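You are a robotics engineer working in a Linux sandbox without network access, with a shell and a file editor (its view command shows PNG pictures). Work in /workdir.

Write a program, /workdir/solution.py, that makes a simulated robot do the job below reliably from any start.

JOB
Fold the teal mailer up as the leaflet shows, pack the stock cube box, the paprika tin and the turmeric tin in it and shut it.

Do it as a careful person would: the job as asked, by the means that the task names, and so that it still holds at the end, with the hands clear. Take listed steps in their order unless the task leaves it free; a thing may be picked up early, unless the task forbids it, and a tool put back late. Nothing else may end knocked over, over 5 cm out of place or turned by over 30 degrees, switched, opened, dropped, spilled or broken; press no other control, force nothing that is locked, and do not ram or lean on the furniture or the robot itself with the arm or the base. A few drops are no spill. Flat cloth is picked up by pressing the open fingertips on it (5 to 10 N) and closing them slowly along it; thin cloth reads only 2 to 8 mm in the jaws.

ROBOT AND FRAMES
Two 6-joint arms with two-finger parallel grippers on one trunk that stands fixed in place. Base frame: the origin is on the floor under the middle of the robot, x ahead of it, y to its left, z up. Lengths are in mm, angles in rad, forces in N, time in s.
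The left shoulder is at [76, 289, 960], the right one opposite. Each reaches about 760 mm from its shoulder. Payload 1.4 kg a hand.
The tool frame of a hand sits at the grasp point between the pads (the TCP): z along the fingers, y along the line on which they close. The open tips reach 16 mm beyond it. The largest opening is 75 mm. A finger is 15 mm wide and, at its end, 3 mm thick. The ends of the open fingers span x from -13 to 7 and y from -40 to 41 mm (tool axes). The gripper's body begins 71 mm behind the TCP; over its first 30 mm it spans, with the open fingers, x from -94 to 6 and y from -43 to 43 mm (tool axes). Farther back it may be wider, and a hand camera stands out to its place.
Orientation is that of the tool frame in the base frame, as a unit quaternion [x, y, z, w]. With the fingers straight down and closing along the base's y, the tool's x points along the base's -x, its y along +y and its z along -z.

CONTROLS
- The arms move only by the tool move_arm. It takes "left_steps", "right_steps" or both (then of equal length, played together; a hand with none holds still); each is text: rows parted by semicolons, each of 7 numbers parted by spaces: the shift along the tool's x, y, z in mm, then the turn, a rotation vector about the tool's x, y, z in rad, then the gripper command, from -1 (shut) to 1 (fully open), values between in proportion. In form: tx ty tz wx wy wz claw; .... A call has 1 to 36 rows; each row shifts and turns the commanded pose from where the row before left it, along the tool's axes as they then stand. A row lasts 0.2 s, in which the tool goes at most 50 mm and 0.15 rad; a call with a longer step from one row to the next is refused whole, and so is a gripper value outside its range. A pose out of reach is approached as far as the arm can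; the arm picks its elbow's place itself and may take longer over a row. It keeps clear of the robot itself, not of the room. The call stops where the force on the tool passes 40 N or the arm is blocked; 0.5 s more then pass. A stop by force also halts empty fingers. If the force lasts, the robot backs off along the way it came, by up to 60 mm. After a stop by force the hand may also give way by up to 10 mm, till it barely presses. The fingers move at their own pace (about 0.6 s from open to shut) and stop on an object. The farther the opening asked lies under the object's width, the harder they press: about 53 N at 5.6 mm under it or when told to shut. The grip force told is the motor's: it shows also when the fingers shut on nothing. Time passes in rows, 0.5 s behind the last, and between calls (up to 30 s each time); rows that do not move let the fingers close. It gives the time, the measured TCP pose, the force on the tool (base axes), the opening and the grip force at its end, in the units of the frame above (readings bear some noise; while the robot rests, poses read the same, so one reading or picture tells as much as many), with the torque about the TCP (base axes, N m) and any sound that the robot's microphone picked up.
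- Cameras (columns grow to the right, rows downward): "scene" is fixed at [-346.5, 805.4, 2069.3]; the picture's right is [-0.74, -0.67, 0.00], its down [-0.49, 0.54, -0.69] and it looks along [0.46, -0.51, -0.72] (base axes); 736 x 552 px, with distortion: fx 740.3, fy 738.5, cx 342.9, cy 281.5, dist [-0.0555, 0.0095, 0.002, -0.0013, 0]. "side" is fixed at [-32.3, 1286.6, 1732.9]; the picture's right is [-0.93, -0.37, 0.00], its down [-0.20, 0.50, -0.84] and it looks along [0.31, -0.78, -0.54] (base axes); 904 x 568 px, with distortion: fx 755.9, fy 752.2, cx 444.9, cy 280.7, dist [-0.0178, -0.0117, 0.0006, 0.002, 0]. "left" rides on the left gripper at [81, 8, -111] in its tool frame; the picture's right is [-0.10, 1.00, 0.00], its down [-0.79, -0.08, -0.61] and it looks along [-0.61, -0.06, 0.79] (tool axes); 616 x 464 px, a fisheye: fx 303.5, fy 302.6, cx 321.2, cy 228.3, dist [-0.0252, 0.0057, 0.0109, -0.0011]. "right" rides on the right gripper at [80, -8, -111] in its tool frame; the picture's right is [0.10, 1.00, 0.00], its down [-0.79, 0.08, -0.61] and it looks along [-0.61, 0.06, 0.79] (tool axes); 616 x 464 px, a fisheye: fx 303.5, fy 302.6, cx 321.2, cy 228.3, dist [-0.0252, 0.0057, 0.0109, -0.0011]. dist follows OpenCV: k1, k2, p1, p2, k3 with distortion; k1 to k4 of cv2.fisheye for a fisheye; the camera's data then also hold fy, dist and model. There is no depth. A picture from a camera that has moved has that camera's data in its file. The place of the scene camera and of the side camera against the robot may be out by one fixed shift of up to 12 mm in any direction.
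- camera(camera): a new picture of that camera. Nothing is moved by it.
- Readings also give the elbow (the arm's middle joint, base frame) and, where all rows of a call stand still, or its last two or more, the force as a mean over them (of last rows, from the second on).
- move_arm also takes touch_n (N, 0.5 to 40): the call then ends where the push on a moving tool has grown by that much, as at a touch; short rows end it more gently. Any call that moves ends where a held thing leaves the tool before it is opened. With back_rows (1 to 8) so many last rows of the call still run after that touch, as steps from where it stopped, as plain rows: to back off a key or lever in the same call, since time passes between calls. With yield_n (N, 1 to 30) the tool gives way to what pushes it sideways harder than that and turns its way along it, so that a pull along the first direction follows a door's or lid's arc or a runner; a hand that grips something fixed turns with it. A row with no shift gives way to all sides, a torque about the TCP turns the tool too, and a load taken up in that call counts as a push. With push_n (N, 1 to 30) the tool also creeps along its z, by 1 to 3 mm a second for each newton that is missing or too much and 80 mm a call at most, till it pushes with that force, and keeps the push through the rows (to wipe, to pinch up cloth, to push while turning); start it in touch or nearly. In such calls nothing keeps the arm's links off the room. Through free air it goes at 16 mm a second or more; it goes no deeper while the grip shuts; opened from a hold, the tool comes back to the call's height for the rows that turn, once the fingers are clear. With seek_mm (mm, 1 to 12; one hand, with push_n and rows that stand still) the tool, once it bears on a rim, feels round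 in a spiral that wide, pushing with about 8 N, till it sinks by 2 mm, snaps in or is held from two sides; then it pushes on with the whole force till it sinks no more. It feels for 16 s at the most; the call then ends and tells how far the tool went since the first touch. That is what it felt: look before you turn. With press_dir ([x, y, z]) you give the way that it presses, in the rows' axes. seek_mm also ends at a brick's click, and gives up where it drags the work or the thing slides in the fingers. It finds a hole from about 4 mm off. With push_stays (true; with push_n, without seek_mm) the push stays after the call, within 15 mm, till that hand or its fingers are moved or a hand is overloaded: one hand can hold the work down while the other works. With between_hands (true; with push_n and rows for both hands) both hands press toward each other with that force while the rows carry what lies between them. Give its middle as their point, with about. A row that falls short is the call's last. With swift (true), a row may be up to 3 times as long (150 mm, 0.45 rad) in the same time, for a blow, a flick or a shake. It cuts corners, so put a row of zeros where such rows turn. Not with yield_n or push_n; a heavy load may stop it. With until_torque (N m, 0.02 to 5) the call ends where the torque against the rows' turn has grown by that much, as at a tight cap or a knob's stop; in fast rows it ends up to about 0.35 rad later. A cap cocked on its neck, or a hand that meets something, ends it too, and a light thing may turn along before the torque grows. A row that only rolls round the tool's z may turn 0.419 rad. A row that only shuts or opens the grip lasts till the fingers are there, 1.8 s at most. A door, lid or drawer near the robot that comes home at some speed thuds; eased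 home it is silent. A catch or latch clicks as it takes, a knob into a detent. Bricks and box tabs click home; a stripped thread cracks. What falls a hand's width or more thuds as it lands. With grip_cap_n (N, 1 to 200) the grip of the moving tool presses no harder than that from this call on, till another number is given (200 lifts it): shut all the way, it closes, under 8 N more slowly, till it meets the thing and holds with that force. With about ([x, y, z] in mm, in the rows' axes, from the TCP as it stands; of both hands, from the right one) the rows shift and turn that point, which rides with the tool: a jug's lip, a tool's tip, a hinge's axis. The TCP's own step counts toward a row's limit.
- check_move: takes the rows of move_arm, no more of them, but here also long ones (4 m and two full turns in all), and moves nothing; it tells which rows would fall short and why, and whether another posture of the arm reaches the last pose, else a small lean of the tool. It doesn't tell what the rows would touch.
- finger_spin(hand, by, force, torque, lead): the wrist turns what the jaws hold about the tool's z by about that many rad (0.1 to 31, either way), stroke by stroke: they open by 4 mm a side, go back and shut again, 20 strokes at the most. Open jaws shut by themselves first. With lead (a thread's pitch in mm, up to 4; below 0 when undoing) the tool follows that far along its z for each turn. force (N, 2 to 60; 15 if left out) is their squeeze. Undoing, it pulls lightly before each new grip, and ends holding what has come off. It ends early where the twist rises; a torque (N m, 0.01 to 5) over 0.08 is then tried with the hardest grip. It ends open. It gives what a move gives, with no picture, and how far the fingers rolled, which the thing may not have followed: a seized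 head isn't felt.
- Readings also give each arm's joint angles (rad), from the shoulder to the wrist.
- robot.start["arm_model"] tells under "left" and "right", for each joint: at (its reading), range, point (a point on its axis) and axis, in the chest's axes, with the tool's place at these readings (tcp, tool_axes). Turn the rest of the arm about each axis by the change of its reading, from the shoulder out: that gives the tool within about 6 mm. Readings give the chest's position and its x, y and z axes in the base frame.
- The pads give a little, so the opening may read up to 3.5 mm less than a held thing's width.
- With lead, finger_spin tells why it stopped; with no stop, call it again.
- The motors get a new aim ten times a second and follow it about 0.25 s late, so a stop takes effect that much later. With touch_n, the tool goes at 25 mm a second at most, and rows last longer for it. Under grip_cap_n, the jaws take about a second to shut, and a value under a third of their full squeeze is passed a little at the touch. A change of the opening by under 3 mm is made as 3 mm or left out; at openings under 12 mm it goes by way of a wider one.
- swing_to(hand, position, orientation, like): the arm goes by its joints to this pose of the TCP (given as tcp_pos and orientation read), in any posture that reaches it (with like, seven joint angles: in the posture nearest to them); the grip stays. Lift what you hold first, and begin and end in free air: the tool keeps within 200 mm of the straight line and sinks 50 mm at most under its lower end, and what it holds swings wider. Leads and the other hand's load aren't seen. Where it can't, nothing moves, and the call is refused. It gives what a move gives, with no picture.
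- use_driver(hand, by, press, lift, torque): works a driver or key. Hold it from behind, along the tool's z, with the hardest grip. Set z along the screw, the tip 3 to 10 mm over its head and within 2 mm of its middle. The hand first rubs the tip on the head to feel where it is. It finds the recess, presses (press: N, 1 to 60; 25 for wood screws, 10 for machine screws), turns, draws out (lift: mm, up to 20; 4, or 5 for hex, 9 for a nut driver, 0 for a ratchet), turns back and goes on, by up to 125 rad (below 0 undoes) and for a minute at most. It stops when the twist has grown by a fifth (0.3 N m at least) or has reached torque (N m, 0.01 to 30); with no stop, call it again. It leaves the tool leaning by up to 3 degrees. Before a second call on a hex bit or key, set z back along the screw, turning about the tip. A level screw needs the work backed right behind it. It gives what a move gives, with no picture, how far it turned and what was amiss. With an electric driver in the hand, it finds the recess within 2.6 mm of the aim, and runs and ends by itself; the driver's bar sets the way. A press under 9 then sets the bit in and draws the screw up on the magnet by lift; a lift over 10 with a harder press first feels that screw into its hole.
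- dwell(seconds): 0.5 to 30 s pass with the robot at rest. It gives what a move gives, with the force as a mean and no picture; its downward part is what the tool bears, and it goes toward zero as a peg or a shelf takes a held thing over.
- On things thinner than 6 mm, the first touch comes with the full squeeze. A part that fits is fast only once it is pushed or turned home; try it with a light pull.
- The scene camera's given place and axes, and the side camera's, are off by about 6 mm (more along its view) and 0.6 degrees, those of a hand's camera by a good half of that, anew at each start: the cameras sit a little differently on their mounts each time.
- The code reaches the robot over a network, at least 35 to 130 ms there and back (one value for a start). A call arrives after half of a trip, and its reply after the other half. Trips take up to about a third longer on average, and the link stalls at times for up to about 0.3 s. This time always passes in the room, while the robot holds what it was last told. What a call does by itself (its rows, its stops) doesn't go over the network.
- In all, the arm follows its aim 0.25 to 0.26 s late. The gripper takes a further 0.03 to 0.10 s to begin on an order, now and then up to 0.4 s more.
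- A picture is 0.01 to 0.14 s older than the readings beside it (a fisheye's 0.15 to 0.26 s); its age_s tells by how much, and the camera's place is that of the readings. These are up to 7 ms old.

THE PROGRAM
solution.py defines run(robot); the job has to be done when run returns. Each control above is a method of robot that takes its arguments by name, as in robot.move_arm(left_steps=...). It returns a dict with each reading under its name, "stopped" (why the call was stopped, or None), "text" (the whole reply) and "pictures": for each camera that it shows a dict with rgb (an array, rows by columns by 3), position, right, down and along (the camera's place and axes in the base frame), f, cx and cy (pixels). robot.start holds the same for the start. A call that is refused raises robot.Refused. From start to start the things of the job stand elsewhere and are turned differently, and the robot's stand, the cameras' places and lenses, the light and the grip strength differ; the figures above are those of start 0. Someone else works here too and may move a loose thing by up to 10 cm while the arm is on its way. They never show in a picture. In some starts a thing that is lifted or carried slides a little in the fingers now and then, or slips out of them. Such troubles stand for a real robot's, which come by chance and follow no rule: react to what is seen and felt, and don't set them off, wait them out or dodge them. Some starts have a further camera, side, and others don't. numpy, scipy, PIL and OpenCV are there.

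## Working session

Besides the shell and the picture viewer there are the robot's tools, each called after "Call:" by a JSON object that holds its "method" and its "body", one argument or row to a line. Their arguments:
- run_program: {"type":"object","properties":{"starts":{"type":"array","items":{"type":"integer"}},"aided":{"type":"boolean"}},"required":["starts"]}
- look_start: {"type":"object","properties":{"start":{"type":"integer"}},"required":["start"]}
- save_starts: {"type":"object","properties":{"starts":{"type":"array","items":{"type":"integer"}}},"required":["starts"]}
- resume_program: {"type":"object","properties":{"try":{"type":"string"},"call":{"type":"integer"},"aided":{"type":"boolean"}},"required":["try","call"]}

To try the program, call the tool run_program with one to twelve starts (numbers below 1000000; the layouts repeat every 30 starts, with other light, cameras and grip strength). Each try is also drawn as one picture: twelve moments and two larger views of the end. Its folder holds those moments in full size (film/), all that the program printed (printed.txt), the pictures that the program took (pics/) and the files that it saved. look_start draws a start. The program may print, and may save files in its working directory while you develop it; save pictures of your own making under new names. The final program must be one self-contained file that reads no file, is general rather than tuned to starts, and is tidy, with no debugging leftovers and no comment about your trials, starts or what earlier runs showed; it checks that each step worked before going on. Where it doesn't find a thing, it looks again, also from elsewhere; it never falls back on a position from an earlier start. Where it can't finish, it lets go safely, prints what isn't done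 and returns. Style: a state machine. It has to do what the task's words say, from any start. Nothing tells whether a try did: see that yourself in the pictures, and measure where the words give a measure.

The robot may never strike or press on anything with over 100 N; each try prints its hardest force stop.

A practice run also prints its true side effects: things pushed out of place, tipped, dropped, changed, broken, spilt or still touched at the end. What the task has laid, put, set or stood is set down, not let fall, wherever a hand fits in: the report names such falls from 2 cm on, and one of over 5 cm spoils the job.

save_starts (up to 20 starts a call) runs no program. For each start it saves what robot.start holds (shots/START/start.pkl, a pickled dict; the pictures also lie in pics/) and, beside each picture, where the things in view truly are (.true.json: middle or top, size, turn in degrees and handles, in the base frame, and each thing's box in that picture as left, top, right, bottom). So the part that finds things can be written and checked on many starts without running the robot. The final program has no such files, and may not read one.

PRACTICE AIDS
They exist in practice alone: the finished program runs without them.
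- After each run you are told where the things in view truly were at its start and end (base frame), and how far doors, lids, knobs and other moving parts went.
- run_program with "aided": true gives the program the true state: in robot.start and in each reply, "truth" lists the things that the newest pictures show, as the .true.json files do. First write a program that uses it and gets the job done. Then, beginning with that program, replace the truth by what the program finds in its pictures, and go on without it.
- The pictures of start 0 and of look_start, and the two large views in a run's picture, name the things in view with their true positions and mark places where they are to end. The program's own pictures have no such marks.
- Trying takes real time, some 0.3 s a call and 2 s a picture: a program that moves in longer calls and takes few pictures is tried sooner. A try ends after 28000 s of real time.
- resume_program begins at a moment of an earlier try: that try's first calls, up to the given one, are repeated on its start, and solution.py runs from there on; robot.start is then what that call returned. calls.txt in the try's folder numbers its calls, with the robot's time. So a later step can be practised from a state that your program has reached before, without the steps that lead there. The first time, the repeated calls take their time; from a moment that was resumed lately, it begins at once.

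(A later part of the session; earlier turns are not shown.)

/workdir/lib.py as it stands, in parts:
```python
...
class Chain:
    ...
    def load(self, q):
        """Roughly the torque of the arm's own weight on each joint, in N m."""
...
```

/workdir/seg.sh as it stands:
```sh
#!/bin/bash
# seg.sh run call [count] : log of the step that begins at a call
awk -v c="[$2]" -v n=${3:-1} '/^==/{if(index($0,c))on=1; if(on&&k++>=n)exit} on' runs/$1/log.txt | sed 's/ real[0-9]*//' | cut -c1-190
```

```bash
cd /workdir; ./seg.sh 099_start98 600 1;  ./seg.sh 099_start99 424 1; ./seg.sh 099_start109 433 1
```

```text
== roll the right side in [600] t1161
  plan 8.2 m0.5 42 -9 -27 -3 -3 40 -61 -13 24
  plan there 5.8 m5.0 47 -9 -28 -1 -3 46 -69 -10 28 477 142 14
  confirmed 0.79 [0 0.1 0 ] B=87
  entered 5.6 B=86 oR=10
  1.0 lag[-3 7 -3] P[0 0 1] H17 s0 oR=8
  2.0 lag[-4 -2 -4] P[0 2 2] H15 s1 oR=23 tR=6 iR=6
  3.0 lag[-2 -8 -3] P[-1 2 1] H14 s1 oR=36 tR=9 iR=8
  4.0 lag[0 -1 1] P[-1 1 0] H15 s1 eRF=85 oR=48 tR=8 iR=7
  5.0 lag[1 -1 1] P[-1 1 0] H15 s1 F=88 eRF=87 eRB=86 oR=62
  6.0 lag[3 -3 1] P[-1 1 0] H15 s1 M(408,177,7) eRF=88 eRB=88 oR=77 tR=7 iR=6
  7.0 lag[1 0 1] P[0 1 -0] H14 s1 eRF=90 eRB=89 oR=89
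  8.0 lag[-1 -1 2] P[0 2 -1] H16 s1 w38/38 eRB=90 oR=90 tR=12 iR=10
  9.0 lag[-3 -1 -3] P[0 2 -1] H14 s1 w47/47 tR=25 iR=13
  10.0 lag[-2 -7 -6] P[0 2 -2] H15 s1 w47/48 tR=42
  11.0 lag[-2 -8 -9] P[-1 1 -4] H15 s1 w43/43 tR=54
  11.7 lag[-2 -8 -11] P[-1 0 -5] H15 s1 w40/40 tR=60 iR=12
  11.9 lag[-3 -7 -12] P[-1 0 -7] H15 s1 w40/39 tR=61
  12.1 lag[-5 -4 -13] P[-1 -1 -8] H15 s1 w37/38 tR=64 iR=11
  12.3 lag[-4 -3 -13] P[-2 -2 -9] H14 s2 w37/37 tR=66
  12.5 lag[-5 -4 -14] P[-2 -2 -10] H17 s1 w37/36 tR=68
  12.7 lag[-6 -3 -15] P[-2 -2 -11] H15 s2 w37/35 tR=70
  12.9 lag[-6 -2 -15] P[-2 -2 -11] H14 s2 w34/35 tR=73
  13.1 lag[-4 -5 -16] P[-2 -2 -12] H16 s1 w34/34 tR=75
  13.3 lag[-5 -2 -16] P[-2 -2 -12] H14 s1 w34/34 tR=76
  13.5 lag[-4 -4 -17] P[-2 -2 -12] H16 s1 w34/33 tR=78 iR=10
  13.7 lag[-4 -5 -17] P[-2 -2 -12] H15 s0 w34/33 tR=79
  13.9 lag[-3 -4 -18] P[-2 -2 -12] H15 s1 w34/32 tR=80
  14.1 lag[-4 -4 -19] P[-2 -2 -12] H15 s1 w31/32 tR=83 iR=9
  14.3 lag[-3 -3 -20] P[-2 -2 -12] H15 s1 w31/31 tR=84
  held
  judged 0.80 M(420,133,7) F=87 eLF=69 eRF=84 eLB=82 eRB=83 tR=44
  SEEN (415.7,139.6,8.3) F=87 B=84 lid=-2 flap=4 eLF=70 eRF=86 eLB=82 eRB=85 oL=1 oR=28 tR=10 iR=35 wL=23 wR=-1 ERR(1,-0,-0) oR:28/10 tR:10/44 iR:35/0
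== roll the right side in [424] t859
  plan 10.3 m2.3 48 -8 -29 -1 -6 44 -95 -8 28
  plan there 9.5 m2.9 48 -8 -31 -1 -2 52 -75 -9 36 399 76 -4
  confirmed 0.75 [0.3 -0.3 0 ] B=89
  entered 1.8 oR=13
  1.0 lag[0 0 -2] P[0 0 1] H16 s0
  2.0 lag[2 -4 1] P[0 1 1] H15 s0 oR=23 tR=6 iR=5
  3.0 lag[1 -7 -2] P[0 1 2] H14 s1 eRB=84 oR=37 tR=7 iR=6
  4.0 lag[0 -2 0] P[0 1 1] H15 s1 B=88 eRB=85 oR=50
  5.0 lag[-1 0 1] P[0 1 1] H15 s1 B=87 eRB=86 oR=64
  6.0 lag[2 -2 -1] P[0 2 1] H16 s0 eRB=88 oR=78 tR=6
  7.0 lag[1 -6 -2] P[0 2 0] H15 s1 eRF=90 eRB=90 oR=90 tR=8 iR=7
  8.0 lag[-1 -2 -2] P[0 1 -1] H15 s1 w38/38 tR=13 iR=11
  9.0 lag[-1 -4 -3] P[0 1 -1] H15 s1 w47/47 M(403,22,7) tR=28 iR=14
  10.0 lag[0 -9 -5] P[0 1 -2] H14 s1 w47/48 tR=43
  11.0 lag[-2 -6 -8] P[0 1 -3] H14 s1 w44/43 M(404,22,7) tR=54 iR=13
  11.7 lag[-2 -4 -9] P[0 0 -5] H16 s0 w40/40 tR=60 iR=12
  12.2 lag[-3 -4 -11] P[0 -1 -6] H15 s0 w37/38 tR=65 iR=11
  12.4 lag[-2 -5 -12] P[-1 -1 -7] H16 s0 w36/37 tR=67
  12.6 lag[-3 -4 -12] P[-1 -2 -9] H15 s0 w36/36 tR=69
  12.8 lag[-2 -4 -12] P[-1 -2 -10] H15 s0 w36/35 tR=70
  13.0 lag[-4 -3 -12] P[-1 -3 -11] H16 s0 w33/35 tR=74 iR=10
  13.2 lag[-3 -3 -13] P[-2 -3 -12] H15 s1 w33/34 tR=75
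  13.4 lag[-2 -5 -13] P[-2 -3 -12] H14 s1 w33/33 tR=77
  13.6 lag[-1 -4 -13] P[-1 -2 -12] H15 s1 w33/33 tR=79
  13.8 lag[-2 -4 -14] P[-1 -2 -12] H15 s1 w33/33 tR=80
  14.0 lag[-1 -3 -15] P[-1 -2 -12] H15 s1 w33/32 M(404,22,8) eRF=89 eRB=89 oR=89 tR=83
  14.2 lag[-3 7 -13] P[-1 -3 -12] H16 s0 w31/32 eRF=88 eRB=88 oR=81 tR=92 iR=13
  14.4 lag[-3 7 -14] P[-1 -1 -12] H14 s1 w31/31 tR=91 iR=15
  14.6 lag[-1 4 -13] P[-1 0 -12] H15 s1 w31/31 tR=90 iR=17
  held
  judged 0.80 M(411,-24,8) eLF=67 eLB=85
  SEEN (400.6,-31.5,6.5) F=88 B=87 lid=-1 flap=2 eLF=68 eRF=88 eLB=86 eRB=84 oR=27 tR=6 iR=35 wL=25 ERR(-2,0,-0) oR:27/7 tR:6/34 iR:35/0
== roll the right side in [433] t893
  plan 2.6 m6.5 48 -7 -28 0 -2 44 -79 -10 27
  confirmed 0.79 [3.1 -1.1 0.2]
  entered 2.8
  1.0 lag[0 -1 -2] P[0 0 1] H15 s2 oR=12
  2.0 lag[3 -4 -0] P[0 1 1] H17 s1 oR=22 tR=5 iR=4
  3.0 lag[3 -6 1] P[0 1 2] H15 s1 B=86 oR=35 tR=7 iR=6
  4.0 lag[2 -2 1] P[1 1 2] H16 s2 M(419,176,21) B=85 oR=49
  5.0 lag[1 0 -3] P[1 1 1] H15 s1 B=84 eRB=85 oR=63
  6.0 lag[2 -2 -2] P[1 2 0] H15 s1 eRB=87 oR=77
  7.0 lag[1 0 -0] P[1 1 -0] H15 s1 eRF=89 eRB=89 oR=89
  8.0 lag[1 1 3] P[1 2 -1] H16 s2 w37/38 eRF=90 eRB=90 oR=90 tR=11 iR=9
  9.0 lag[-2 3 -1] P[1 2 -1] H15 s2 w46/47 tR=24 iR=13
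  10.0 lag[-1 -5 -3] P[1 3 -2] H13 s2 w49/48 tR=45
  11.0 lag[0 -10 -2] P[0 2 -4] H16 s2 w43/43 tR=65 iR=12
  12.0 lag[0 -6 1] P[0 1 -5] H15 s2 w38/38 tR=84 iR=14
  13.0 lag[-1 3 3] P[0 -2 -5] H15 s1 w34/34 tR=90 iR=30
  14.0 lag[-3 0 3] P[0 -1 -5] H14 s1 w31/32 F=85 B=85 tR=93 iR=40
  15.0 lag[-2 3 2] P[0 -1 -4] H14 s0 w29/30 tR=95 iR=51
  16.0 lag[-1 -1 1] P[-1 0 -4] H16 s1 w26/27 F=86 B=86 tR=98 iR=56
  17.0 lag[0 -3 -3] P[-1 0 -3] H15 s2 w20/19 tR=89 iR=73
  18.0 lag[-1 -5 -5] P[0 0 -2] H16 s1 w18/10 tR=82 iR=84
  18.8 lag[-1 -4 -5] P[-1 -1 -1] H16 s1 w16/2 tR=77 iR=91
  19.0 lag[-3 2 -5] P[-1 -1 -1] H12 s1 tR=69 iR=110
  squeezed w8.8 tR=70
  rocked 7 w9.4 gap 55 tR=74 iR=106
  rocked 13 w11.5 gap 36 M(420,176,21) tR=80 iR=100 heard: click, click
  held
  judged 0.75 F=88 tR=81 iR=98
  SEEN (418.9,177.0,21.0) F=87 B=88 flap=2 eLF=89 eRF=87 eLB=81 eRB=82 oR=90 tR=79 iR=101 wL=16 wR=1 ERR(1,1,-0) eRB:82/90
```

```bash
cd /workdir; ./seg.sh 099_start107 287 1 | head -22;  ./seg.sh 099_start99 256 1| head -22; ./seg.sh 099_start99 358 1| head -22; ./seg.sh 099_start109 384 1 | head -18
```

```text
== turn the left front ear in [287] t591
  plan 6.6 m-0.6 49 13 29 36 23 23 -3 39 102 -7 -10
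  confirmed 0.82 [-1.9 0.1 0 ]
  entered 2.1
  1.0 lag[14 -1 -2] P[1 1 -0] H15 s1 M(419,71,1) F=97
  1.6 lag[-9 -8 1] P[3 2 -1] H15 s2 M(419,70,1) F=100 eLF=-9
  2.6 lag[-5 -5 1] P[2 0 -0] H16 s1 eLF=-2
  3.6 lag[-1 0 -0] P[1 -1 -0] H12 s1 F=99 eLF=7
  4.6 lag[7 -1 -2] P[1 -1 -0] H17 s1 M(419,70,742,1) F=100 eLF=13
  5.4 lag[9 -5 -1] P[2 -2 -0] H16 s4 M(425,68,742,-2) F=103
  6.0 lag[8 -3 -1] P[2 -3 -0] H15 s7 M(431,65,742,-5) F=101 B=87
  6.8 lag[7 -6 -1] P[3 -3 -0] H18 s10 M(435,62,742,-9) F=99 eLF=14
  7.4 lag[4 -6 -1] P[2 -4 -1] H12 s13 M(439,59,-11) F=96 eLF=21
  8.2 lag[3 -7 0] P[1 -5 -1] H14 s14 M(441,57,-13) F=94 eLF=34
  9.0 lag[4 -13 1] P[1 -6 -1] H14 s15 M(441,53,-14) eLF=31
  9.3 lag[14 4 -2] P[-1 -7 -0] H18 s17 M(442,49,742,-14) eLF=16
  10.3 lag[16 9 -0] P[-1 -6 -1] H13 s17 M(442,49,-14) eLF=20
  11.0 lag[11 2 1] P[1 -4 -0] H15 s17 eLF=18
  held
  judged 0.79 M(443,49,-15) eLF=5
  SEEN (443.5,54.9,-14.1) F=93 B=87 flap=3 eLF=1 eRF=-42 eLB=85 eRB=-30 wL=22 ERR(-0,1,0) 
== turn the left front ear in [256] t502
  plan 3.3 m-0.7 48 28 22 43 26 24 -1 39 80 -3 -22
  confirmed 0.80 [0.1 -0.3 0.1]
  entered 2.7 B=85
  1.0 lag[4 -9 3] P[1 1 -0] H14 s3 M(410,95,-3) F=97 eLF=-30
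  2.0 lag[-12 -4 1] P[3 0 0] H16 s0 F=101 eLF=-7
  3.0 lag[-2 0 -0] P[1 -1 0] H15 s1 eLF=-2
  4.0 lag[2 4 -1] P[1 -1 0] H14 s1 B=84 eLF=10
  5.0 lag[9 6 1] P[1 -1 -0] H15 s4 M(415,95,742,-6) F=104
  5.8 lag[4 -2 0] P[2 0 -0] H14 s6 M(422,92,742,-10) B=85
  6.8 lag[8 6 -0] P[2 -2 0] H14 s10 M(428,92,742,-13)
  7.8 lag[7 4 -1] P[3 -2 -0] H17 s12 M(432,90,742,-16,t1) F=111 oL=-2 tL=2
  8.8 lag[7 -3 -2] P[3 -2 -0] H13 s14 M(435,89,742,-18,t1) F=112
  9.8 lag[-5 -4 -4] P[2 -4 -1] H15 s15 M(438,85,-20) F=124 eLF=-3
  10.7 lag[3 7 -2] P[0 -4 -1] H17 s15 F=113
  11.0 lag[5 8 0] P[0 -2 -1] H15 s15 F=107
  held M(437,85,-20)
  judged 0.85 M(439,85,-21) F=97 eLF=-2
  SEEN (431.4,77.5,-22.3) F=96 B=85 lid=-1 flap=3 eLF=-2 eRF=-42 eLB=86 eRB=-34 wL=24 ERR(-6,2,0) 
== turn the right front ear in [358] t706
  plan 18.4 m0.8 47 27 26 45 24 24 -1 35 -90 -11 23
  plan there 13.1 m2.2 46 25 21 47 22 24 -3 45 -79 -15 18 394 34 5
  confirmed 0.74 [0.5 -0.2 0.1]
  entered 2.8
  1.0 lag[8 4 3] P[1 -1 -0] H18 s0 M(422,36,0) eRF=-36
  1.9 lag[-7 5 3] P[3 -1 0] H16 s1 eRF=-10
  2.9 lag[-8 1 -0] P[2 0 1] H14 s1 eRF=4
  3.9 lag[-1 -1 -0] P[1 0 1] H14 s1 eRF=13
  4.9 lag[1 -3 0] P[1 0 0] H16 s2 eRF=29
  5.9 lag[3 1 2] P[1 0 0] H15 s1 M(422,36,-1) eLF=83 eRF=44
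  6.9 lag[-3 -2 -1] P[1 1 1] H14 s2 eRF=69
  7.9 lag[2 3 1] P[0 1 0] H15 s1 eRF=85
  8.9 lag[2 -3 -1] P[0 2 1] H13 s0 F=91 eRF=112
  9.9 lag[0 -3 -1] P[0 1 0] H16 s1 F=90 eRF=129
  10.9 lag[2 -2 0] P[-1 1 0] H16 s2 F=89 eRF=148
  11.0 lag[1 1 1] P[-1 0 0] H15 s1 F=88 eRF=149
  held
  judged 0.81 eRF=88
  SEEN (412.5,29.2,-1.9) F=87 B=88 lid=-1 flap=2 eLF=84 eRF=88 eLB=85 eRB=83 oL=1 oR=1 wL=24 ERR(-3,1,-0) 
== turn the right front ear in [384] t796
  plan 2.3 m1.3 44 27 22 41 28 24 0 34 -86 -9 21
  confirmed 0.78 [2.5 0.7 0.2] B=87
  entered 3.1
  1.0 lag[0 7 -0] P[1 -1 0] H16 s1 M(419,175,21) eRF=-32
  2.0 lag[-4 7 -2] P[3 0 0] H17 s1 M(419,176,21) F=92 eRF=-18
  3.0 lag[1 1 -1] P[2 1 -0] H15 s1 eRF=-8
  4.0 lag[2 0 -1] P[1 2 -0] H14 s1 eRF=6
  5.0 lag[5 -6 -2] P[1 2 -0] H14 s1 eRF=24
  6.0 lag[3 -3 -1] P[1 2 -0] H16 s2 eRF=42
  7.0 lag[4 1 0] P[1 2 -1] H15 s2 eRF=59
  8.0 lag[4 0 0] P[1 2 -1] H15 s2 eRF=88
  9.0 lag[3 -3 -1] P[1 2 -1] H15 s1 F=90 eRF=113
  10.0 lag[2 -2 1] P[0 2 -1] H14 s2 F=88 eRF=134
  11.0 lag[0 4 1] P[0 2 -1] H16 s1 F=84 eRF=148
  held eRF=149
  judged 0.76 eRF=88
  SEEN (417.9,175.5,20.6) F=83 B=87 flap=2 eLF=89 eRF=88 eLB=81 eRB=81 wL=16 ERR(1,1,0) 
```

```bash
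cd /workdir; ./seg.sh 099_start98 172 8 | grep -v lag | cut -c1-170 | head -70; grep -h "entered" runs/099_*/log.txt | awk '{print int($2)}' | sort -n | uniq -c | tr '\n' ';'
```

```text
== set the back wall [172] t296
  plan 13.2 m0.8 64 -19 0 45 17 139 -73 38 97 -31 -21
  plan there 1.8 m3.9 67 -15 -2 47 15 147 -87 28 95 -45 -13 459 140 21
  plan 1.0 m11.5 -41 -15 20 -3 132 -33 -10 16 -1 130 -7 34
  confirmed 0.76 [-0.3 1.1 0.2]
  judged 0.73 M(439,151,742,7)
  SEEN (435.3,157.3,8.7) F=-2 B=54 lid=-1 flap=1 eRB=-1 wL=22 ERR(0,-1,-0) 
== set the back wall [192] t334
  plan 182.6 m4.1 67 -12 0 45 17 146 -92 30 89 -41 -6
  plan there 2.0 m2.4 67 -15 -2 47 15 147 -87 28 95 -45 -13 459 140 21
  plan 27.4 m11.4 -28 -10 17 -1 131 -39 -11 20 -2 131 4 35
  confirmed 0.79 [-0.1 1 0.2]
  judged 0.74 M(456,151,742,14)
  SEEN (452.3,157.3,15.4) F=-1 B=54 lid=-1 flap=1 eLF=-1 eRB=-1 wL=23 ERR(0,-1,0) 
== set the back wall [212] t368
  plan 71.2 m4.1 67 -12 0 45 17 147 -88 27 94 -44 -13
  confirmed 0.79 [-0.3 1.2 0 ] B=54
  entered 15.5 M(459,149,12) B=45 wL=40
  TROUBLE the left hand has run into the card
  TROUBLE right hand out of reach, approached as far as the arm can: row 20 (row 20: joint 4 at its end (1 is at the shoulder); short by 9.0 mm and 0.087 rad) M(438,147,7
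  judged 0.75
  SEEN (434.9,153.7,19.3) F=-1 B=54 lid=-1 flap=1 eLF=-2 eRB=-1 wL=23 ERR(1,1,0) 
== set the back wall [230] t408
  plan 118.2 m4.3 67 -12 -1 45 17 147 -92 29 94 -40 -14
  plan there 2.0 m2.7 67 -15 -2 47 15 147 -87 28 95 -45 -13 459 140 21
  plan 17.3 m12.8 -33 -10 17 0 130 -41 -14 18 -1 130 15 12
  confirmed 0.75 [-0.1 0.1 0 ]
  judged 0.75 M(462,141,742,21)
  SEEN (457.9,147.8,22.5) F=-2 B=55 lid=-1 flap=1 eRB=-1 wL=22 ERR(0,-1,0) 
== set the back wall [250] t441
  plan 0.6 m4.4 67 -12 -1 45 17 147 -89 27 94 -45 -13
  confirmed 0.77 [0 2.2 0.1] B=55
  entered 12.1 M(463,140,20) B=53 wL=28
  TROUBLE the left hand has run into the card
  TROUBLE right hand out of reach, approached as far as the arm can: row 13 (row 13: the arm would meet the other arm; short by 15.0 mm and 0.087 rad) M(448,130,742,23) B
  judged 0.75 wL=23
  SEEN (444.5,137.0,24.2) F=-2 B=55 flap=2 eLF=1 wL=24 ERR(1,1,1) 
== set the back wall [270] t481
  plan 1.2 m4.7 67 -12 -1 45 17 147 -91 28 95 -42 -14
  confirmed 0.77 [-0.7 1.3 0 ]
  entered 12.8 M(455,127,19) B=51 wL=33
  TROUBLE the left hand has run into the card
  TROUBLE right hand out of reach, approached as far as the arm can: row 20 (row 20: joint 4 at its end (1 is at the shoulder); short by 6.0 mm and 0.07 rad) M(435,115,74
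  judged 0.74
  SEEN (431.7,121.2,25.0) F=-2 B=54 flap=2 wL=23 ERR(1,1,1) 
== set the back wall [288] t522
  plan 71.7 m4.4 67 -12 -1 45 17 147 -95 29 95 -40 -17
  plan there 2.0 m2.8 67 -15 -2 47 15 147 -87 28 95 -45 -13 459 140 21
  plan 10.5 m11.6 -31 -9 17 -1 131 -39 -13 19 -1 130 14 10
  confirmed 0.75 [0.2 0.3 0.1]
  judged 0.74 M(461,132,742,22)
  SEEN (457.9,138.4,23.3) F=-1 B=54 flap=2 wL=23 ERR(2,0,1) 
== set the back wall [308] t554
  plan 0.6 m4.4 67 -12 0 45 17 147 -88 27 95 -45 -12
  confirmed 0.79 [-0.3 0.9 0 ]
  entered 4.8 M(463,131,21) B=54 wL=28
  held M(463,130,21) B=155 eLB=-53 lid=-5
  judged 0.80 M(463,129,742,21) eLB=-29
  SEEN (459.5,135.8,21.7) F=-2 B=93 flap=1 eLB=-28 eRB=-30 wL=24 wR=1 ERR(1,-0,1) eRB:-30/0
      2 0;     14 1;     38 2;     28 3;     23 4;     11 5;     11 6;      4 7;      6 8;      1 9;      1 10;      2 12;      1 15;
```

```bash
cd /workdir; head -60 runs/099_start118/log.txt | cut -c1-170; ./seg.sh 099_start103 132 1 | cut -c1-170
```

```text
  calibrated [352.7 146.2 2.1] [1 2 3 3 2 2 2 1 2 3 119 1 3 2 2 2 3 4 4] M(333,170,5)
  edge 224.0
  judged 0.81
  SEEN (351.7,147.1,2.2) F=1 lid=1 flap=-1 eLF=1 eLB=1 oL=1 wL=1 ERR(-1,1,0) 
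== lift the left wing [70] t116 real206
  plan 4.0 m4.4 106 59 30 186 29 5 6 91 -34 -16
  plan 3.0 m14.2 18
  confirmed 0.82 [1.6 -1.6 -0.1]
  shut w55.9 M(334,175,742,6)
  lifted w44.9 M(334,174,742,6) wL=45
  judged 0.81
  SEEN (353.8,149.6,2.8) eLF=-1 wL=18 ERR(-0,-1,0) 
== raise the back wall [88] t156 real287
  plan 4.2 m0.2 104 32 30 187 28 5 2 92 -34 -24
  confirmed 0.83 [0.2 1.6 0 ] wL=18
  felt -1.6 -1.8 M(335,176,6)
  enter h1.1/2.5 table -1.6 off[-3 2 -3] F-0
  enter h1.6/2.5 table -1.6 off[-1 -1 -2] F-3
  enter h2.9/2.5 table -1.6 off[-2 0 -1] F-2 wL=22
  enter h8.9/9.1 table -1.6 off[0 2 -2] F-2 wL=25
  enter h11.3/10.5 table -1.6 off[0 3 -1] F3 M(335,176,5) wL=28
  entered 3.1
  took w2.6 wL=27
  1.0 lag[0 -1 4] P[0 0 1] H16 s0 M(335,176,6) B=13 lid=9 wL=28
  2.0 lag[-1 -2 2] P[-2 0 2] H15 s1 B=32 wL=29
  3.0 lag[-3 -3 -1] P[-3 0 2] H15 s0 B=49 lid=8 wL=28
  4.0 lag[-1 -4 -2] P[-3 -1 1] H14 s2 B=65 lid=9 wL=29
  5.0 lag[-4 -4 -3] P[-3 -1 -0] H16 s1 M(336,176,5) B=78 lid=12 wL=30
  6.0 lag[-5 -3 -5] P[-3 -1 -2] H14 s1 B=91 lid=15
  6.9 lag[-8 -4 -8] P[-3 -2 -3] H15 s1 B=101 lid=22
  TROUBLE the left hand cannot reach [332 272 843]
  judged 0.64 M(284,116,33) B=57 lid=8 wL=17
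  SEEN (301.2,94.6,30.2) F=1 B=57 lid=7 eLF=-30 eRF=1 eLB=1 oR=1 wL=18 ERR(-0,-0,-0) eLF:-30/1
== set the back wall [118] t202 real394
  plan 433.3 m-14.5 54 -21 11 27 17 130 -79 74 65 -20 -42
  plan there 7.1 m1.1 68 -14 -3 45 17 147 -84 29 105 -37 -14 464 227 24
  plan 33.7 m6.5 36 10 9 10 136 -58 -27 10 -6 128 -60 25
  confirmed 0.22 [1.1 0.1 0 ]
  TROUBLE the mailer has moved
  judged 0.65
  SEEN (300.9,95.2,30.1) B=58 lid=7 flap=-1 eLF=-34 wL=18 wR=-1 ERR(1,1,0) eLF:-34/1
== set the back wall [131] t242 real458
  plan 430.9 m-14.5 53 -22 11 27 18 130 -75 73 62 -23 -44
  plan there 3.9 m5.5 68 -14 -2 46 16 144 -77 30 96 -39 -15 466 229 16
  plan 26.7 m8.4 -85 11 -1 7 121 -44 -20 23 -3 132 -58 27
  confirmed 0.73 [1.2 -1.1 0.2]
  lag [-4.7 -0.2] [-6.4 6.5] M(285,155,32)
  lag [5.9 0.4] [1 5.7] M(297,192,742,30)
  lag [7.3 -2.6] [8.9 -2 ] M(337,225,742,28)
  lag [5.3 -3.1] [6.1 -6.2] M(409,244,742,26) B=45
  lag [1.8 -1.3] [1.3 -5.3] M(412,244,25)
  lag [1.8 -0.7] [1.9 -5.7] M(413,244,25)
  judged 0.74 M(413,244,742,25) lid=6
  SEEN (436.6,216.5,22.7) F=-1 B=45 lid=6 eLB=-1 eRB=-1 wL=17 ERR(3,2,1) 
== raise the back wall [151] t284 real540
  plan 24.6 m13.0 109 40 29 186 31 5 11 89 -42 -18
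  plan there 2.8 m4.3 107 48 27 186 31 5 9 87 -37 -17 361 148 6
  plan 4.9 m10.7 -48 -3 12 2 129 -40 -16 20 -3 132 -40 24
  confirmed 0.78 [-0.2 0.1 0 ]
  lag [-13.9 2.3] [-13.3 -1.2] M(384,242,742,23)
== set the back wall [132] t229
  plan 45.6 m-4.2 60 -21 -2 43 15 138 -86 46 87 -25 -26
  plan there 3.2 m5.2 67 -15 -2 47 15 147 -87 28 94 -44 -13 442 241 18
  plan 3.4 m0.1 -35 -14 18 -3 131 -36 -14 22 0 130 0 0
  confirmed 0.73 [0.3 0.6 0.1]
  lag [0.8 0.2] [11.4 -1.1] M(376,230,742,-7)
  lag [-1.4 -1.1] [1 0.4] M(401,234,0)
  lag [-1.7 -0.6] [-3.2 2.8] M(419,235,5)
  lag [-1.6 -2.3] [-1.3 6.1] M(437,237,742,11)
  lag [-0.8 -2.4] [-4.9 3 ] M(437,237,11)
  lag [-1.6 -1.4] [-5.1 2.6]
  TROUBLE the right hand cannot reach [485 109 760]
  judged 0.72 M(436,233,742,10) lid=4
  SEEN (428.4,239.3,11.5) B=53 lid=4 flap=1 eLF=-1 eRB=1 wL=22 ERR(-0,0,-0) 
```

```bash
cd /workdir; ./seg.sh 099_start94 701 1 | cut -c1-150| sed 's/ERR.*//' ; ./seg.sh 099_start118 865 1 | cut -c1-150| sed 's/ERR.*//'; ./seg.sh 099_start94 760 1 | cut -c1-150| sed 's/ERR.*//';  ./seg.sh 099_start94 810 3 | cut -c1-150| sed 's/ERR.*//' | head -50; python - <<'E'
import pickle
st=pickle.load(open('/workdir/shots/11/start.pkl','rb'))
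for h in('left','right'): print([j['range'] for j in st['arm_model'][h]['joints']] if 'joints' in st['arm_model'][h] else st['arm_model'][h])
E
```

```text
== fold the right wing [701] t1409
  plan 5.3 m1.2 48 -171 4 -2 29 -2 -37 5
  confirmed 0.71 [-0.6 1.1 0 ]
  entered 4.0
  1.0 lag[2 3 4] P[-1 0 0] H15 s1 w24/24 B=90 wR=3
  2.0 lag[1 1 5] P[-4 2 0] H15 s1 w34/34 B=91 tR=82 wR=21
  3.0 lag[4 -1 5] P[-3 3 1] H14 s1 w41/42 wR=42
  4.0 lag[1 -2 -3] P[-2 3 1] H15 s1 w47/46 wR=60
  5.0 lag[1 -3 -3] P[-1 3 1] H15 s1 w47/48 wR=78
  6.0 lag[3 0 -1] P[0 3 0] H15 s0 w44/45 wR=93
  7.0 lag[1 2 -0] P[0 3 0] H17 s1 w38/38 F=90 lid=2 wR=108
  8.0 lag[-2 5 -0] P[0 2 0] H15 s0 w30/28 wR=123
  9.0 lag[-5 5 -0] P[0 2 0] H15 s0 w20/19 M(397,76,5) wR=148
  10.0 lag[-3 6 0] P[0 2 0] H14 s1 w6/9 lid=3 wR=172
  11.0 lag[-2 6 0] P[0 2 0] H16 s0 lid=4
  held M(397,77,4)
  TROUBLE no clear way for the left hand
  judged 0.70 wR=103
  SEEN (395.8,80.0,5.4) F=88 B=91 lid=1 flap=64 eLF=89 eRF=84 eLB=85 eRB=81 oL=90 oR=89 tL=79 tR=79 iL=101 iR=101 wL=-1 wR=102 
== fold the right wing [865] t1764
  plan 1.7 m4.7 47 -171 4 -4 30 -2 -34 2
  TROUBLE no clear way for the left hand
  judged 0.69
  SEEN (426.4,110.5,8.7) F=88 B=92 flap=64 eLF=85 eRF=85 eLB=85 eRB=84 oL=90 oR=89 tL=79 tR=79 iL=101 iR=101 wL=-4 wR=21 
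== pack the turmeric tin [760] t1554
  plan 7.2 m-1.3 31 3 40 0 1 0 12
  plan there 3.7 m2.1 34 1 47 0 0 -1 0 420 97 -0
  aim [7 1.8 -3.9] F=89
  aim [6.1 1.2 -2.4]
  aim [3.2 1.2 -1.4]
  down [4.3 0.6 -2.1]
  shut w42.8
  confirmed 0.65 [0.5 1.7 -0.1]
  put h-2.1 w42.8 M(392,75,743,4,t2)
  judged 0.70 M(386,73,6) wR=92
  SEEN (385.3,75.0,6.3) F=88 B=91 flap=64 eLF=89 eRF=84 eLB=85 eRB=81 oL=90 oR=89 tL=79 tR=79 iL=101 iR=101 wL=103 wR=91 
== pack the paprika tin [810] t1673
  plan 3.2 m2.9 33 0 46 0 0 0 0
  aim [3.3 3.2 -2.2]
  aim [4.1 3 -1.5]
  aim [3.1 2.4 -0.3]
  down [3.6 -0.2 -1.6]
  shut w42.8
  confirmed 0.67 [-1.1 0.9 -0.3]
  put h-2.7 w42.8 M(418,102,1) wL=102
  judged 0.72 M(413,101,1) wL=99
  SEEN (412.4,102.4,1.6) F=88 B=90 lid=2 flap=63 eLF=89 eRF=84 eLB=85 eRB=81 oL=90 oR=89 tL=79 tR=79 iL=101 iR=101 wL=99 wR=91 
== pack the stock cube box [835] t1714
  plan 8.0 m-2.2 43 3 44 0 1 -3
  plan there 6.5 m-1.4 47 1 50 0 1 -4 423 89 1
  aim [7.2 0.1 -5.1]
  aim [3.7 -0.1 -1 ]
  down [3.2 0.3 -2.6]
  shut w67.5
  confirmed 0.63 [-0.1 1.8 -0.1]
  put h16.9 w67.5 M(414,100,1) wR=89
  judged 0.73
  SEEN (413.1,102.9,2.0) F=88 B=90 lid=1 flap=63 eLF=89 eRF=84 eLB=85 eRB=81 oL=90 oR=89 tL=79 tR=79 iL=101 iR=101 wL=98 wR=87 
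  TROUBLE the right hand cannot reach [524 -85 965]
  judged 0.73
  SEEN (411.9,102.9,2.1) F=88 B=90 lid=1 flap=63 eLF=89 eRF=84 eLB=85 eRB=81 oL=90 oR=89 tL=79 tR=79 iL=101 iR=101 wL=99 wR=87 
  TROUBLE the right hand cannot reach [524 -85 965]
  judged 0.74
  SEEN (412.6,102.2,1.9) F=88 B=90 lid=1 flap=63 eLF=89 eRF=84 eLB=85 eRB=81 oL=90 oR=89 tL=79 tR=79 iL=101 iR=101 wL=99 wR=87 
  TROUBLE the right hand cannot reach [524 -85 965]
  judged 0.74
  SEEN (412.7,102.3,1.9) F=88 B=90 lid=1 flap=63 eLF=89 eRF=84 eLB=85 eRB=81 oL=90 oR=89 tL=79 tR=79 iL=101 iR=101 wL=99 wR=87 
  TROUBLE the right hand cannot reach [524 -85 965]
  judged 0.76
  SEEN (412.9,103.5,2.1) F=88 B=90 lid=2 flap=63 eLF=89 eRF=84 eLB=85 eRB=81 oL=90 oR=89 tL=79 tR=79 iL=101 iR=101 wL=98 wR=87 
  TROUBLE the right hand cannot reach [524 -85 965]
  judged 0.74
  SEEN (413.3,102.3,2.0) F=88 B=90 lid=1 flap=63 eLF=89 eRF=84 eLB=85 eRB=81 oL=90 oR=89 tL=79 tR=79 iL=101 iR=101 wL=99 wR=87 
  TROUBLE the right hand cannot reach [524 -85 965]
{'at': [0.79168, 0.33964, 0.0, 1.52978, 1.26327, 1.56329, 0.78784], 'range': [[-2.58309, 3.01942], [-1.53589, 2.05949], [0.0, 0.0], [0.03491, 3.05433], [-1.53589, 1.53589], [0.03491, 3.10669], [-2.05949, 2.05949]], 'point': [[60.0, 300.0, -40.9], [74.0, 285.8, 0.0], [74.0, 285.8, 0.0], [135.8, 223.2, 248.9], [312.7, 44.0, 234.2], [341.0, 15.4, 160.6], [313.3, 43.1, 124.9]], 'axis': [[0.0, 0.0, -1.0], [0.7116, 0.7026, 0.0], [0.0, 0.0, 0.0], [0.7116, 0.7026, 0.0], [0.7116, 0.7026, 0.0], [0.7026, -0.7116, 0.009], [-0.001, 0.0116, 0.9999]], 'slides': [False, False, False, False, False, False, False], 'tcp': [269.4, 41.8, -6.1], 'tool_axes': [[-1.0, 0.0038, -0.0011], [0.0039, 0.9999, -0.0116], [0.001, -0.0116, -0.9999]]}
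{'at': [-0.80076, 0.40457, 0.0, 1.43885, 1.28735, 1.57376, -0.79884], 'range': [[-2.58309, 3.01942], [-1.53589, 2.05949], [0.0, 0.0], [0.03491, 3.05433], [-1.53589, 1.53589], [0.03491, 3.10669], [-2.05949, 2.05949]], 'point': [[60.0, -300.0, -40.9], [73.9, -314.3, 0.0], [73.9, -314.3, 0.0], [146.3, -388.9, 242.7], [321.8, -569.9, 234.5], [349.9, -598.9, 161.0], [322.5, -570.9, 125.2]], 'axis': [[0.0, 0.0, 1.0], [0.7178, 0.6962, 0.0], [0.0, 0.0, 0.0], [0.7178, 0.6962, 0.0], [0.7178, 0.6962, 0.0], [-0.6962, 0.7178, -0.011], [0.0055, -0.01, -0.9999]], 'slides': [False, False, False, False, False, False, False], 'tcp': [279.3, -572.1, -6.0], 'tool_axes': [[-1.0, 0.0019, -0.0055], [0.002, 1.0, -0.01], [0.0055, -0.01, -0.9999]]}
```

```bash
cd /workdir; ./seg.sh 099_start108 930 2 | cut -c1-150| sed 's/ERR.*//' ; ./seg.sh 099_start99 939 4 | cut -c1-150| sed 's/ERR.*//'; ./seg.sh 099_start106 772 3 | cut -c1-150| sed 's/ERR.*//'; ./seg.sh 099_start109 697 2 | cut -c1-150| sed 's/ERR.*//'; ls runs/099_start108/pics | tail -50 | tr '\n' ' '
```

```text
== tuck the flap in [930] t1854
  plan 1.8 m6.5 47 -23 6 12 -43
  confirmed 0.63 [-1 0.9 0.3]
  entered 4.2
  1.0 lag[1 -3 -1] P[0 0 0] H13 s1 w46/47 flap=60
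  2.0 lag[-3 -2 -2] P[0 0 -2] H15 s0 w43/43 lid=5 flap=73
  3.0 lag[0 -1 -2] P[0 -1 -4] H14 s0 w40/40 lid=11 flap=102
  4.0 lag[-1 -1 -2] P[0 -1 -5] H15 s0 w35/34 lid=24 flap=113
  5.0 lag[0 0 -3] P[1 -1 -7] H14 s1 w35/35 M(396,86,-1) lid=38 flap=116
  6.0 lag[3 1 9] P[2 -1 -8] H13 s5 w40/40 M(402,87,-1) lid=62 flap=105
  7.0 lag[1 0 -2] P[3 0 -7] H14 s6 w45/45 M(403,87,-2) lid=63 flap=99
  8.0 lag[-1 0 -11] P[3 0 -7] H12 s6 w48/49 F=91 B=90 lid=64 flap=100
  8.4 lag[-3 1 -13] P[3 0 -9] H12 s7 w52/51 B=89 lid=65 flap=99
  8.6 lag[-3 2 -14] P[2 0 -11] H13 s6 w52/52 flap=98
  8.8 lag[-3 2 -15] P[2 0 -13] H13 s6 w52/53 M(404,87,-2) lid=66
  9.0 lag[-6 3 -15] P[1 0 -15] H13 s6 w54/54 M(404,87,-1) tL=82 lid=65 flap=102
  9.2 lag[-7 3 -14] P[-2 1 -14] H14 s5 w55/55 lid=66
  9.4 lag[-8 3 -16] P[-2 1 -15] H14 s5 w55/56
  9.6 lag[-10 4 -16] P[-2 1 -15] H12 s6 w59/57 lid=65
  9.8 lag[-11 4 -15] P[-2 1 -15] H12 s6 w59/59
  10.0 lag[-12 3 -16] P[-3 1 -15] H14 s4 w59/60
  held
  judged 0.48 M(399,86,-2) F=90 iL=97 lid=42 flap=68
  SEEN (401.9,89.8,-1.9) F=96 B=92 lid=40 flap=70 eLF=83 eRF=83 eLB=84 eRB=84 oL=91 oR=89 tL=79 tR=79 iL=101 iR=101 wL=97 wR=87 
== tuck the flap in [963] t1903
  plan 2.7 m7.3 61 -12 -14 12 50
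  confirmed 0.38 [-0.6 0.4 0.1] B=90
  entered 3.6
  1.0 lag[-3 0 -4] P[0 0 0] H14 s0 w55/55
  2.0 lag[-13 5 -10] P[3 0 -1] H14 s0 w60/60 lid=49
  3.0 lag[-4 -1 -9] P[1 1 -1] H15 s0 w57/55 lid=56
  3.7 lag[-4 -4 -14] P[0 0 1] H13 s0 w49/47 M(402,86,-3) lid=54
  3.9 lag[-2 -4 -7] P[0 0 -1] H14 s0 w44/44 lid=59
  4.4 lag[7 8 23] P[1 -1 -6] H16 s1 w41/41 lid=79
  5.4 lag[5 8 18] P[1 1 -7] H16 s1 w41/42 B=91 lid=84 flap=63
  6.4 lag[2 2 4] P[2 2 -5] H14 s1 w47/47 flap=62
  7.4 lag[8 -1 7] P[2 2 -6] H15 s1 w51/51 M(403,86,-3) F=91 lid=85 flap=63
  8.4 lag[1 1 3] P[4 1 -7] H16 s1 w57/57 M(403,85,-3) flap=64
  9.4 lag[-10 1 -2] P[2 1 -6] H14 s1 w63/64 M(403,86,-3)
  10.0 lag[-6 -5 -6] P[0 1 -7] H15 s1 w68/68
  10.0 lag[-4 -7 -7] P[-1 0 -8] H16 s1 w68/68 flap=62
  10.0 lag[-6 -7 -7] P[-1 -1 -9] H15 s1 w68/68 flap=60
  10.0 lag[-4 -8 -7] P[-2 -1 -10] H14 s1 w68/68 flap=59
  10.0 lag[-6 -5 -6] P[-2 -2 -11] H16 s1 w68/68 lid=86 flap=58
  held flap=57
  judged 0.51 M(403,82,-1) lid=53 flap=62
  SEEN (405.6,85.1,-0.9) F=90 B=92 lid=53 flap=64 eLF=83 eRF=83 eLB=84 eRB=84 oL=90 oR=89 tL=79 tR=79 iL=101 iR=101 wL=96 wR=93 
== pack the turmeric tin [939] t1870
  plan 5.3 m1.4 40 -6 41 0 0 0 1
  aim [3.2 2 -8.1]
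  TROUBLE the turmeric tin has moved
  judged 0.76
  SEEN (397.1,25.9,-2.6) F=89 B=90 lid=2 flap=62 eLF=82 eRF=89 eLB=85 eRB=84 oL=90 oR=89 tL=79 tR=79 iL=101 iR=101 wL=102 wR=102 
== pack the turmeric tin [950] t1892
  plan 5.4 m1.3 41 -6 41 0 0 -1 -0
  aim [3.9 -0.8 -7.4]
  TROUBLE the turmeric tin has moved
  judged 0.75
  SEEN (397.3,26.2,-2.6) F=89 B=90 lid=2 flap=62 eLF=82 eRF=89 eLB=85 eRB=84 oL=90 oR=89 tL=79 tR=79 iL=101 iR=101 wL=103 wR=102 
== pack the turmeric tin [961] t1914
  plan 5.6 m1.2 41 -5 41 1 0 -1 -0
  aim [13.4 -1.5 1.4]
  TROUBLE the turmeric tin is not under the hand
  judged 0.77
  SEEN (397.1,26.1,-2.7) F=89 B=90 lid=2 flap=63 eLF=82 eRF=89 eLB=85 eRB=84 oL=90 oR=89 tL=79 tR=79 iL=101 iR=101 wL=102 wR=102 
== pack the turmeric tin [972] t1937
  plan 5.4 m1.7 40 -5 41 0 0 0 -8
  aim [16.2 -0.5 2 ]
  TROUBLE the turmeric tin is not under the hand
  judged 0.49
  SEEN (397.1,27.2,-2.8) F=89 B=90 lid=2 flap=39 eLF=82 eRF=89 eLB=85 eRB=84 oL=90 oR=89 tL=79 tR=79 iL=101 iR=101 wL=102 wR=102 
== pack the stock cube box [772] t1576
  plan 1.5 m2.4 46 0 46 0 0 1
  aim [3.8 1.5 -4.4]
  aim [1.8 1.9 -0.2]
  aim [3.6 1.1 -0.8]
  aim [3.8 1.2 0.1]
  aim [4.9 5.2 -1.7]
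  down [-13.8 9.8 -7.7]
  TROUBLE a finger has landed on the stock cube box
  judged 0.72
  SEEN (418.1,122.7,1.6) F=88 B=89 lid=3 flap=58 eLF=86 eRF=86 eLB=85 eRB=82 oL=90 oR=89 tL=79 tR=79 iL=101 iR=101 wL=97 wR=94 
== pack the stock cube box [791] t1603
  plan 1.3 m3.3 47 0 46 0 0 1
  aim [27.5 -2.1 7.8]
  aim [25.2 -2.8 10.1]
  aim [24 -3.8 9.2]
  aim [25.1 -5 10.8]
  aim [24.6 -5.2 9.7]
  TROUBLE stopped in row 5 (right hand): the force on the tool passed its limit at 40 N (the readings are from after the stop); the commanded pose is 
  judged 0.74
  SEEN (418.1,123.0,1.6) F=88 B=89 lid=3 flap=58 eLF=86 eRF=86 eLB=85 eRB=82 oL=90 oR=89 tL=79 tR=79 iL=101 iR=101 wL=97 wR=94 
== pack the stock cube box [810] t1630
  plan 1.2 m3.5 46 0 46 0 0 1
  aim [3.4 -0.4 -2.9]
  down [2 -2.4 0.4]
  shut w67.3
  confirmed 0.73 [0.2 0 -0.2]
  put h3.4 w67.3
  judged 0.75
  SEEN (418.8,121.9,1.5) F=88 B=89 lid=2 flap=59 eLF=86 eRF=86 eLB=85 eRB=82 oL=90 oR=89 tL=79 tR=79 iL=101 iR=101 wL=97 wR=94 
== pack the stock cube box [697] t1444
  plan 6.2 m1.4 47 -3 43 -1 0 1
  TROUBLE the stock cube box has moved
  judged 0.70
  SEEN (408.0,58.9,0.5) F=88 B=91 lid=1 flap=61 eLF=89 eRF=87 eLB=81 eRB=82 oL=90 oR=89 tL=79 tR=79 iL=101 iR=101 wL=103 wR=101 
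== pack the stock cube box [706] t1464
  plan 6.5 m1.2 47 -2 44 -2 0 1
  aim [2.8 5 2.1]
  aim [2.6 0.8 1.6]
  down [1.5 3 1.7]
  shut w67.4
  confirmed 0.67 [0.1 2 0.1]
  put h2.5 w67.4
  judged 0.71
  SEEN (408.6,59.3,0.5) F=88 B=91 lid=1 flap=61 eLF=89 eRF=87 eLB=81 eRB=82 oL=90 oR=89 tL=79 tR=79 iL=101 iR=101 wL=103 wR=102 
930_right.json 930_right.png 932_right.json 932_right.png 934_right.json 934_right.png 940_left.json 940_left.png 941_right.json 941_right.png 942_scene.json 942_scene.png 943_side.json 943_side.png 950_left.json 950_left.png 951_right.json 951_right.png 952_scene.json 952_scene.png 953_side.json 953_side.png 956_left.json 956_left.png 957_right.json 957_right.png 958_scene.json 958_scene.png 959_side.json 959_side.png 965_left.json 965_left.png 966_right.json 966_right.png 967_scene.json 967_scene.png 968_side.json 968_side.png 971_left.json 971_left.png 972_right.json 972_right.png 973_scene.json 973_scene.png 974_side.json 974_side.png 998_left.json 998_left.png 999_right.json 999_right.png 
```

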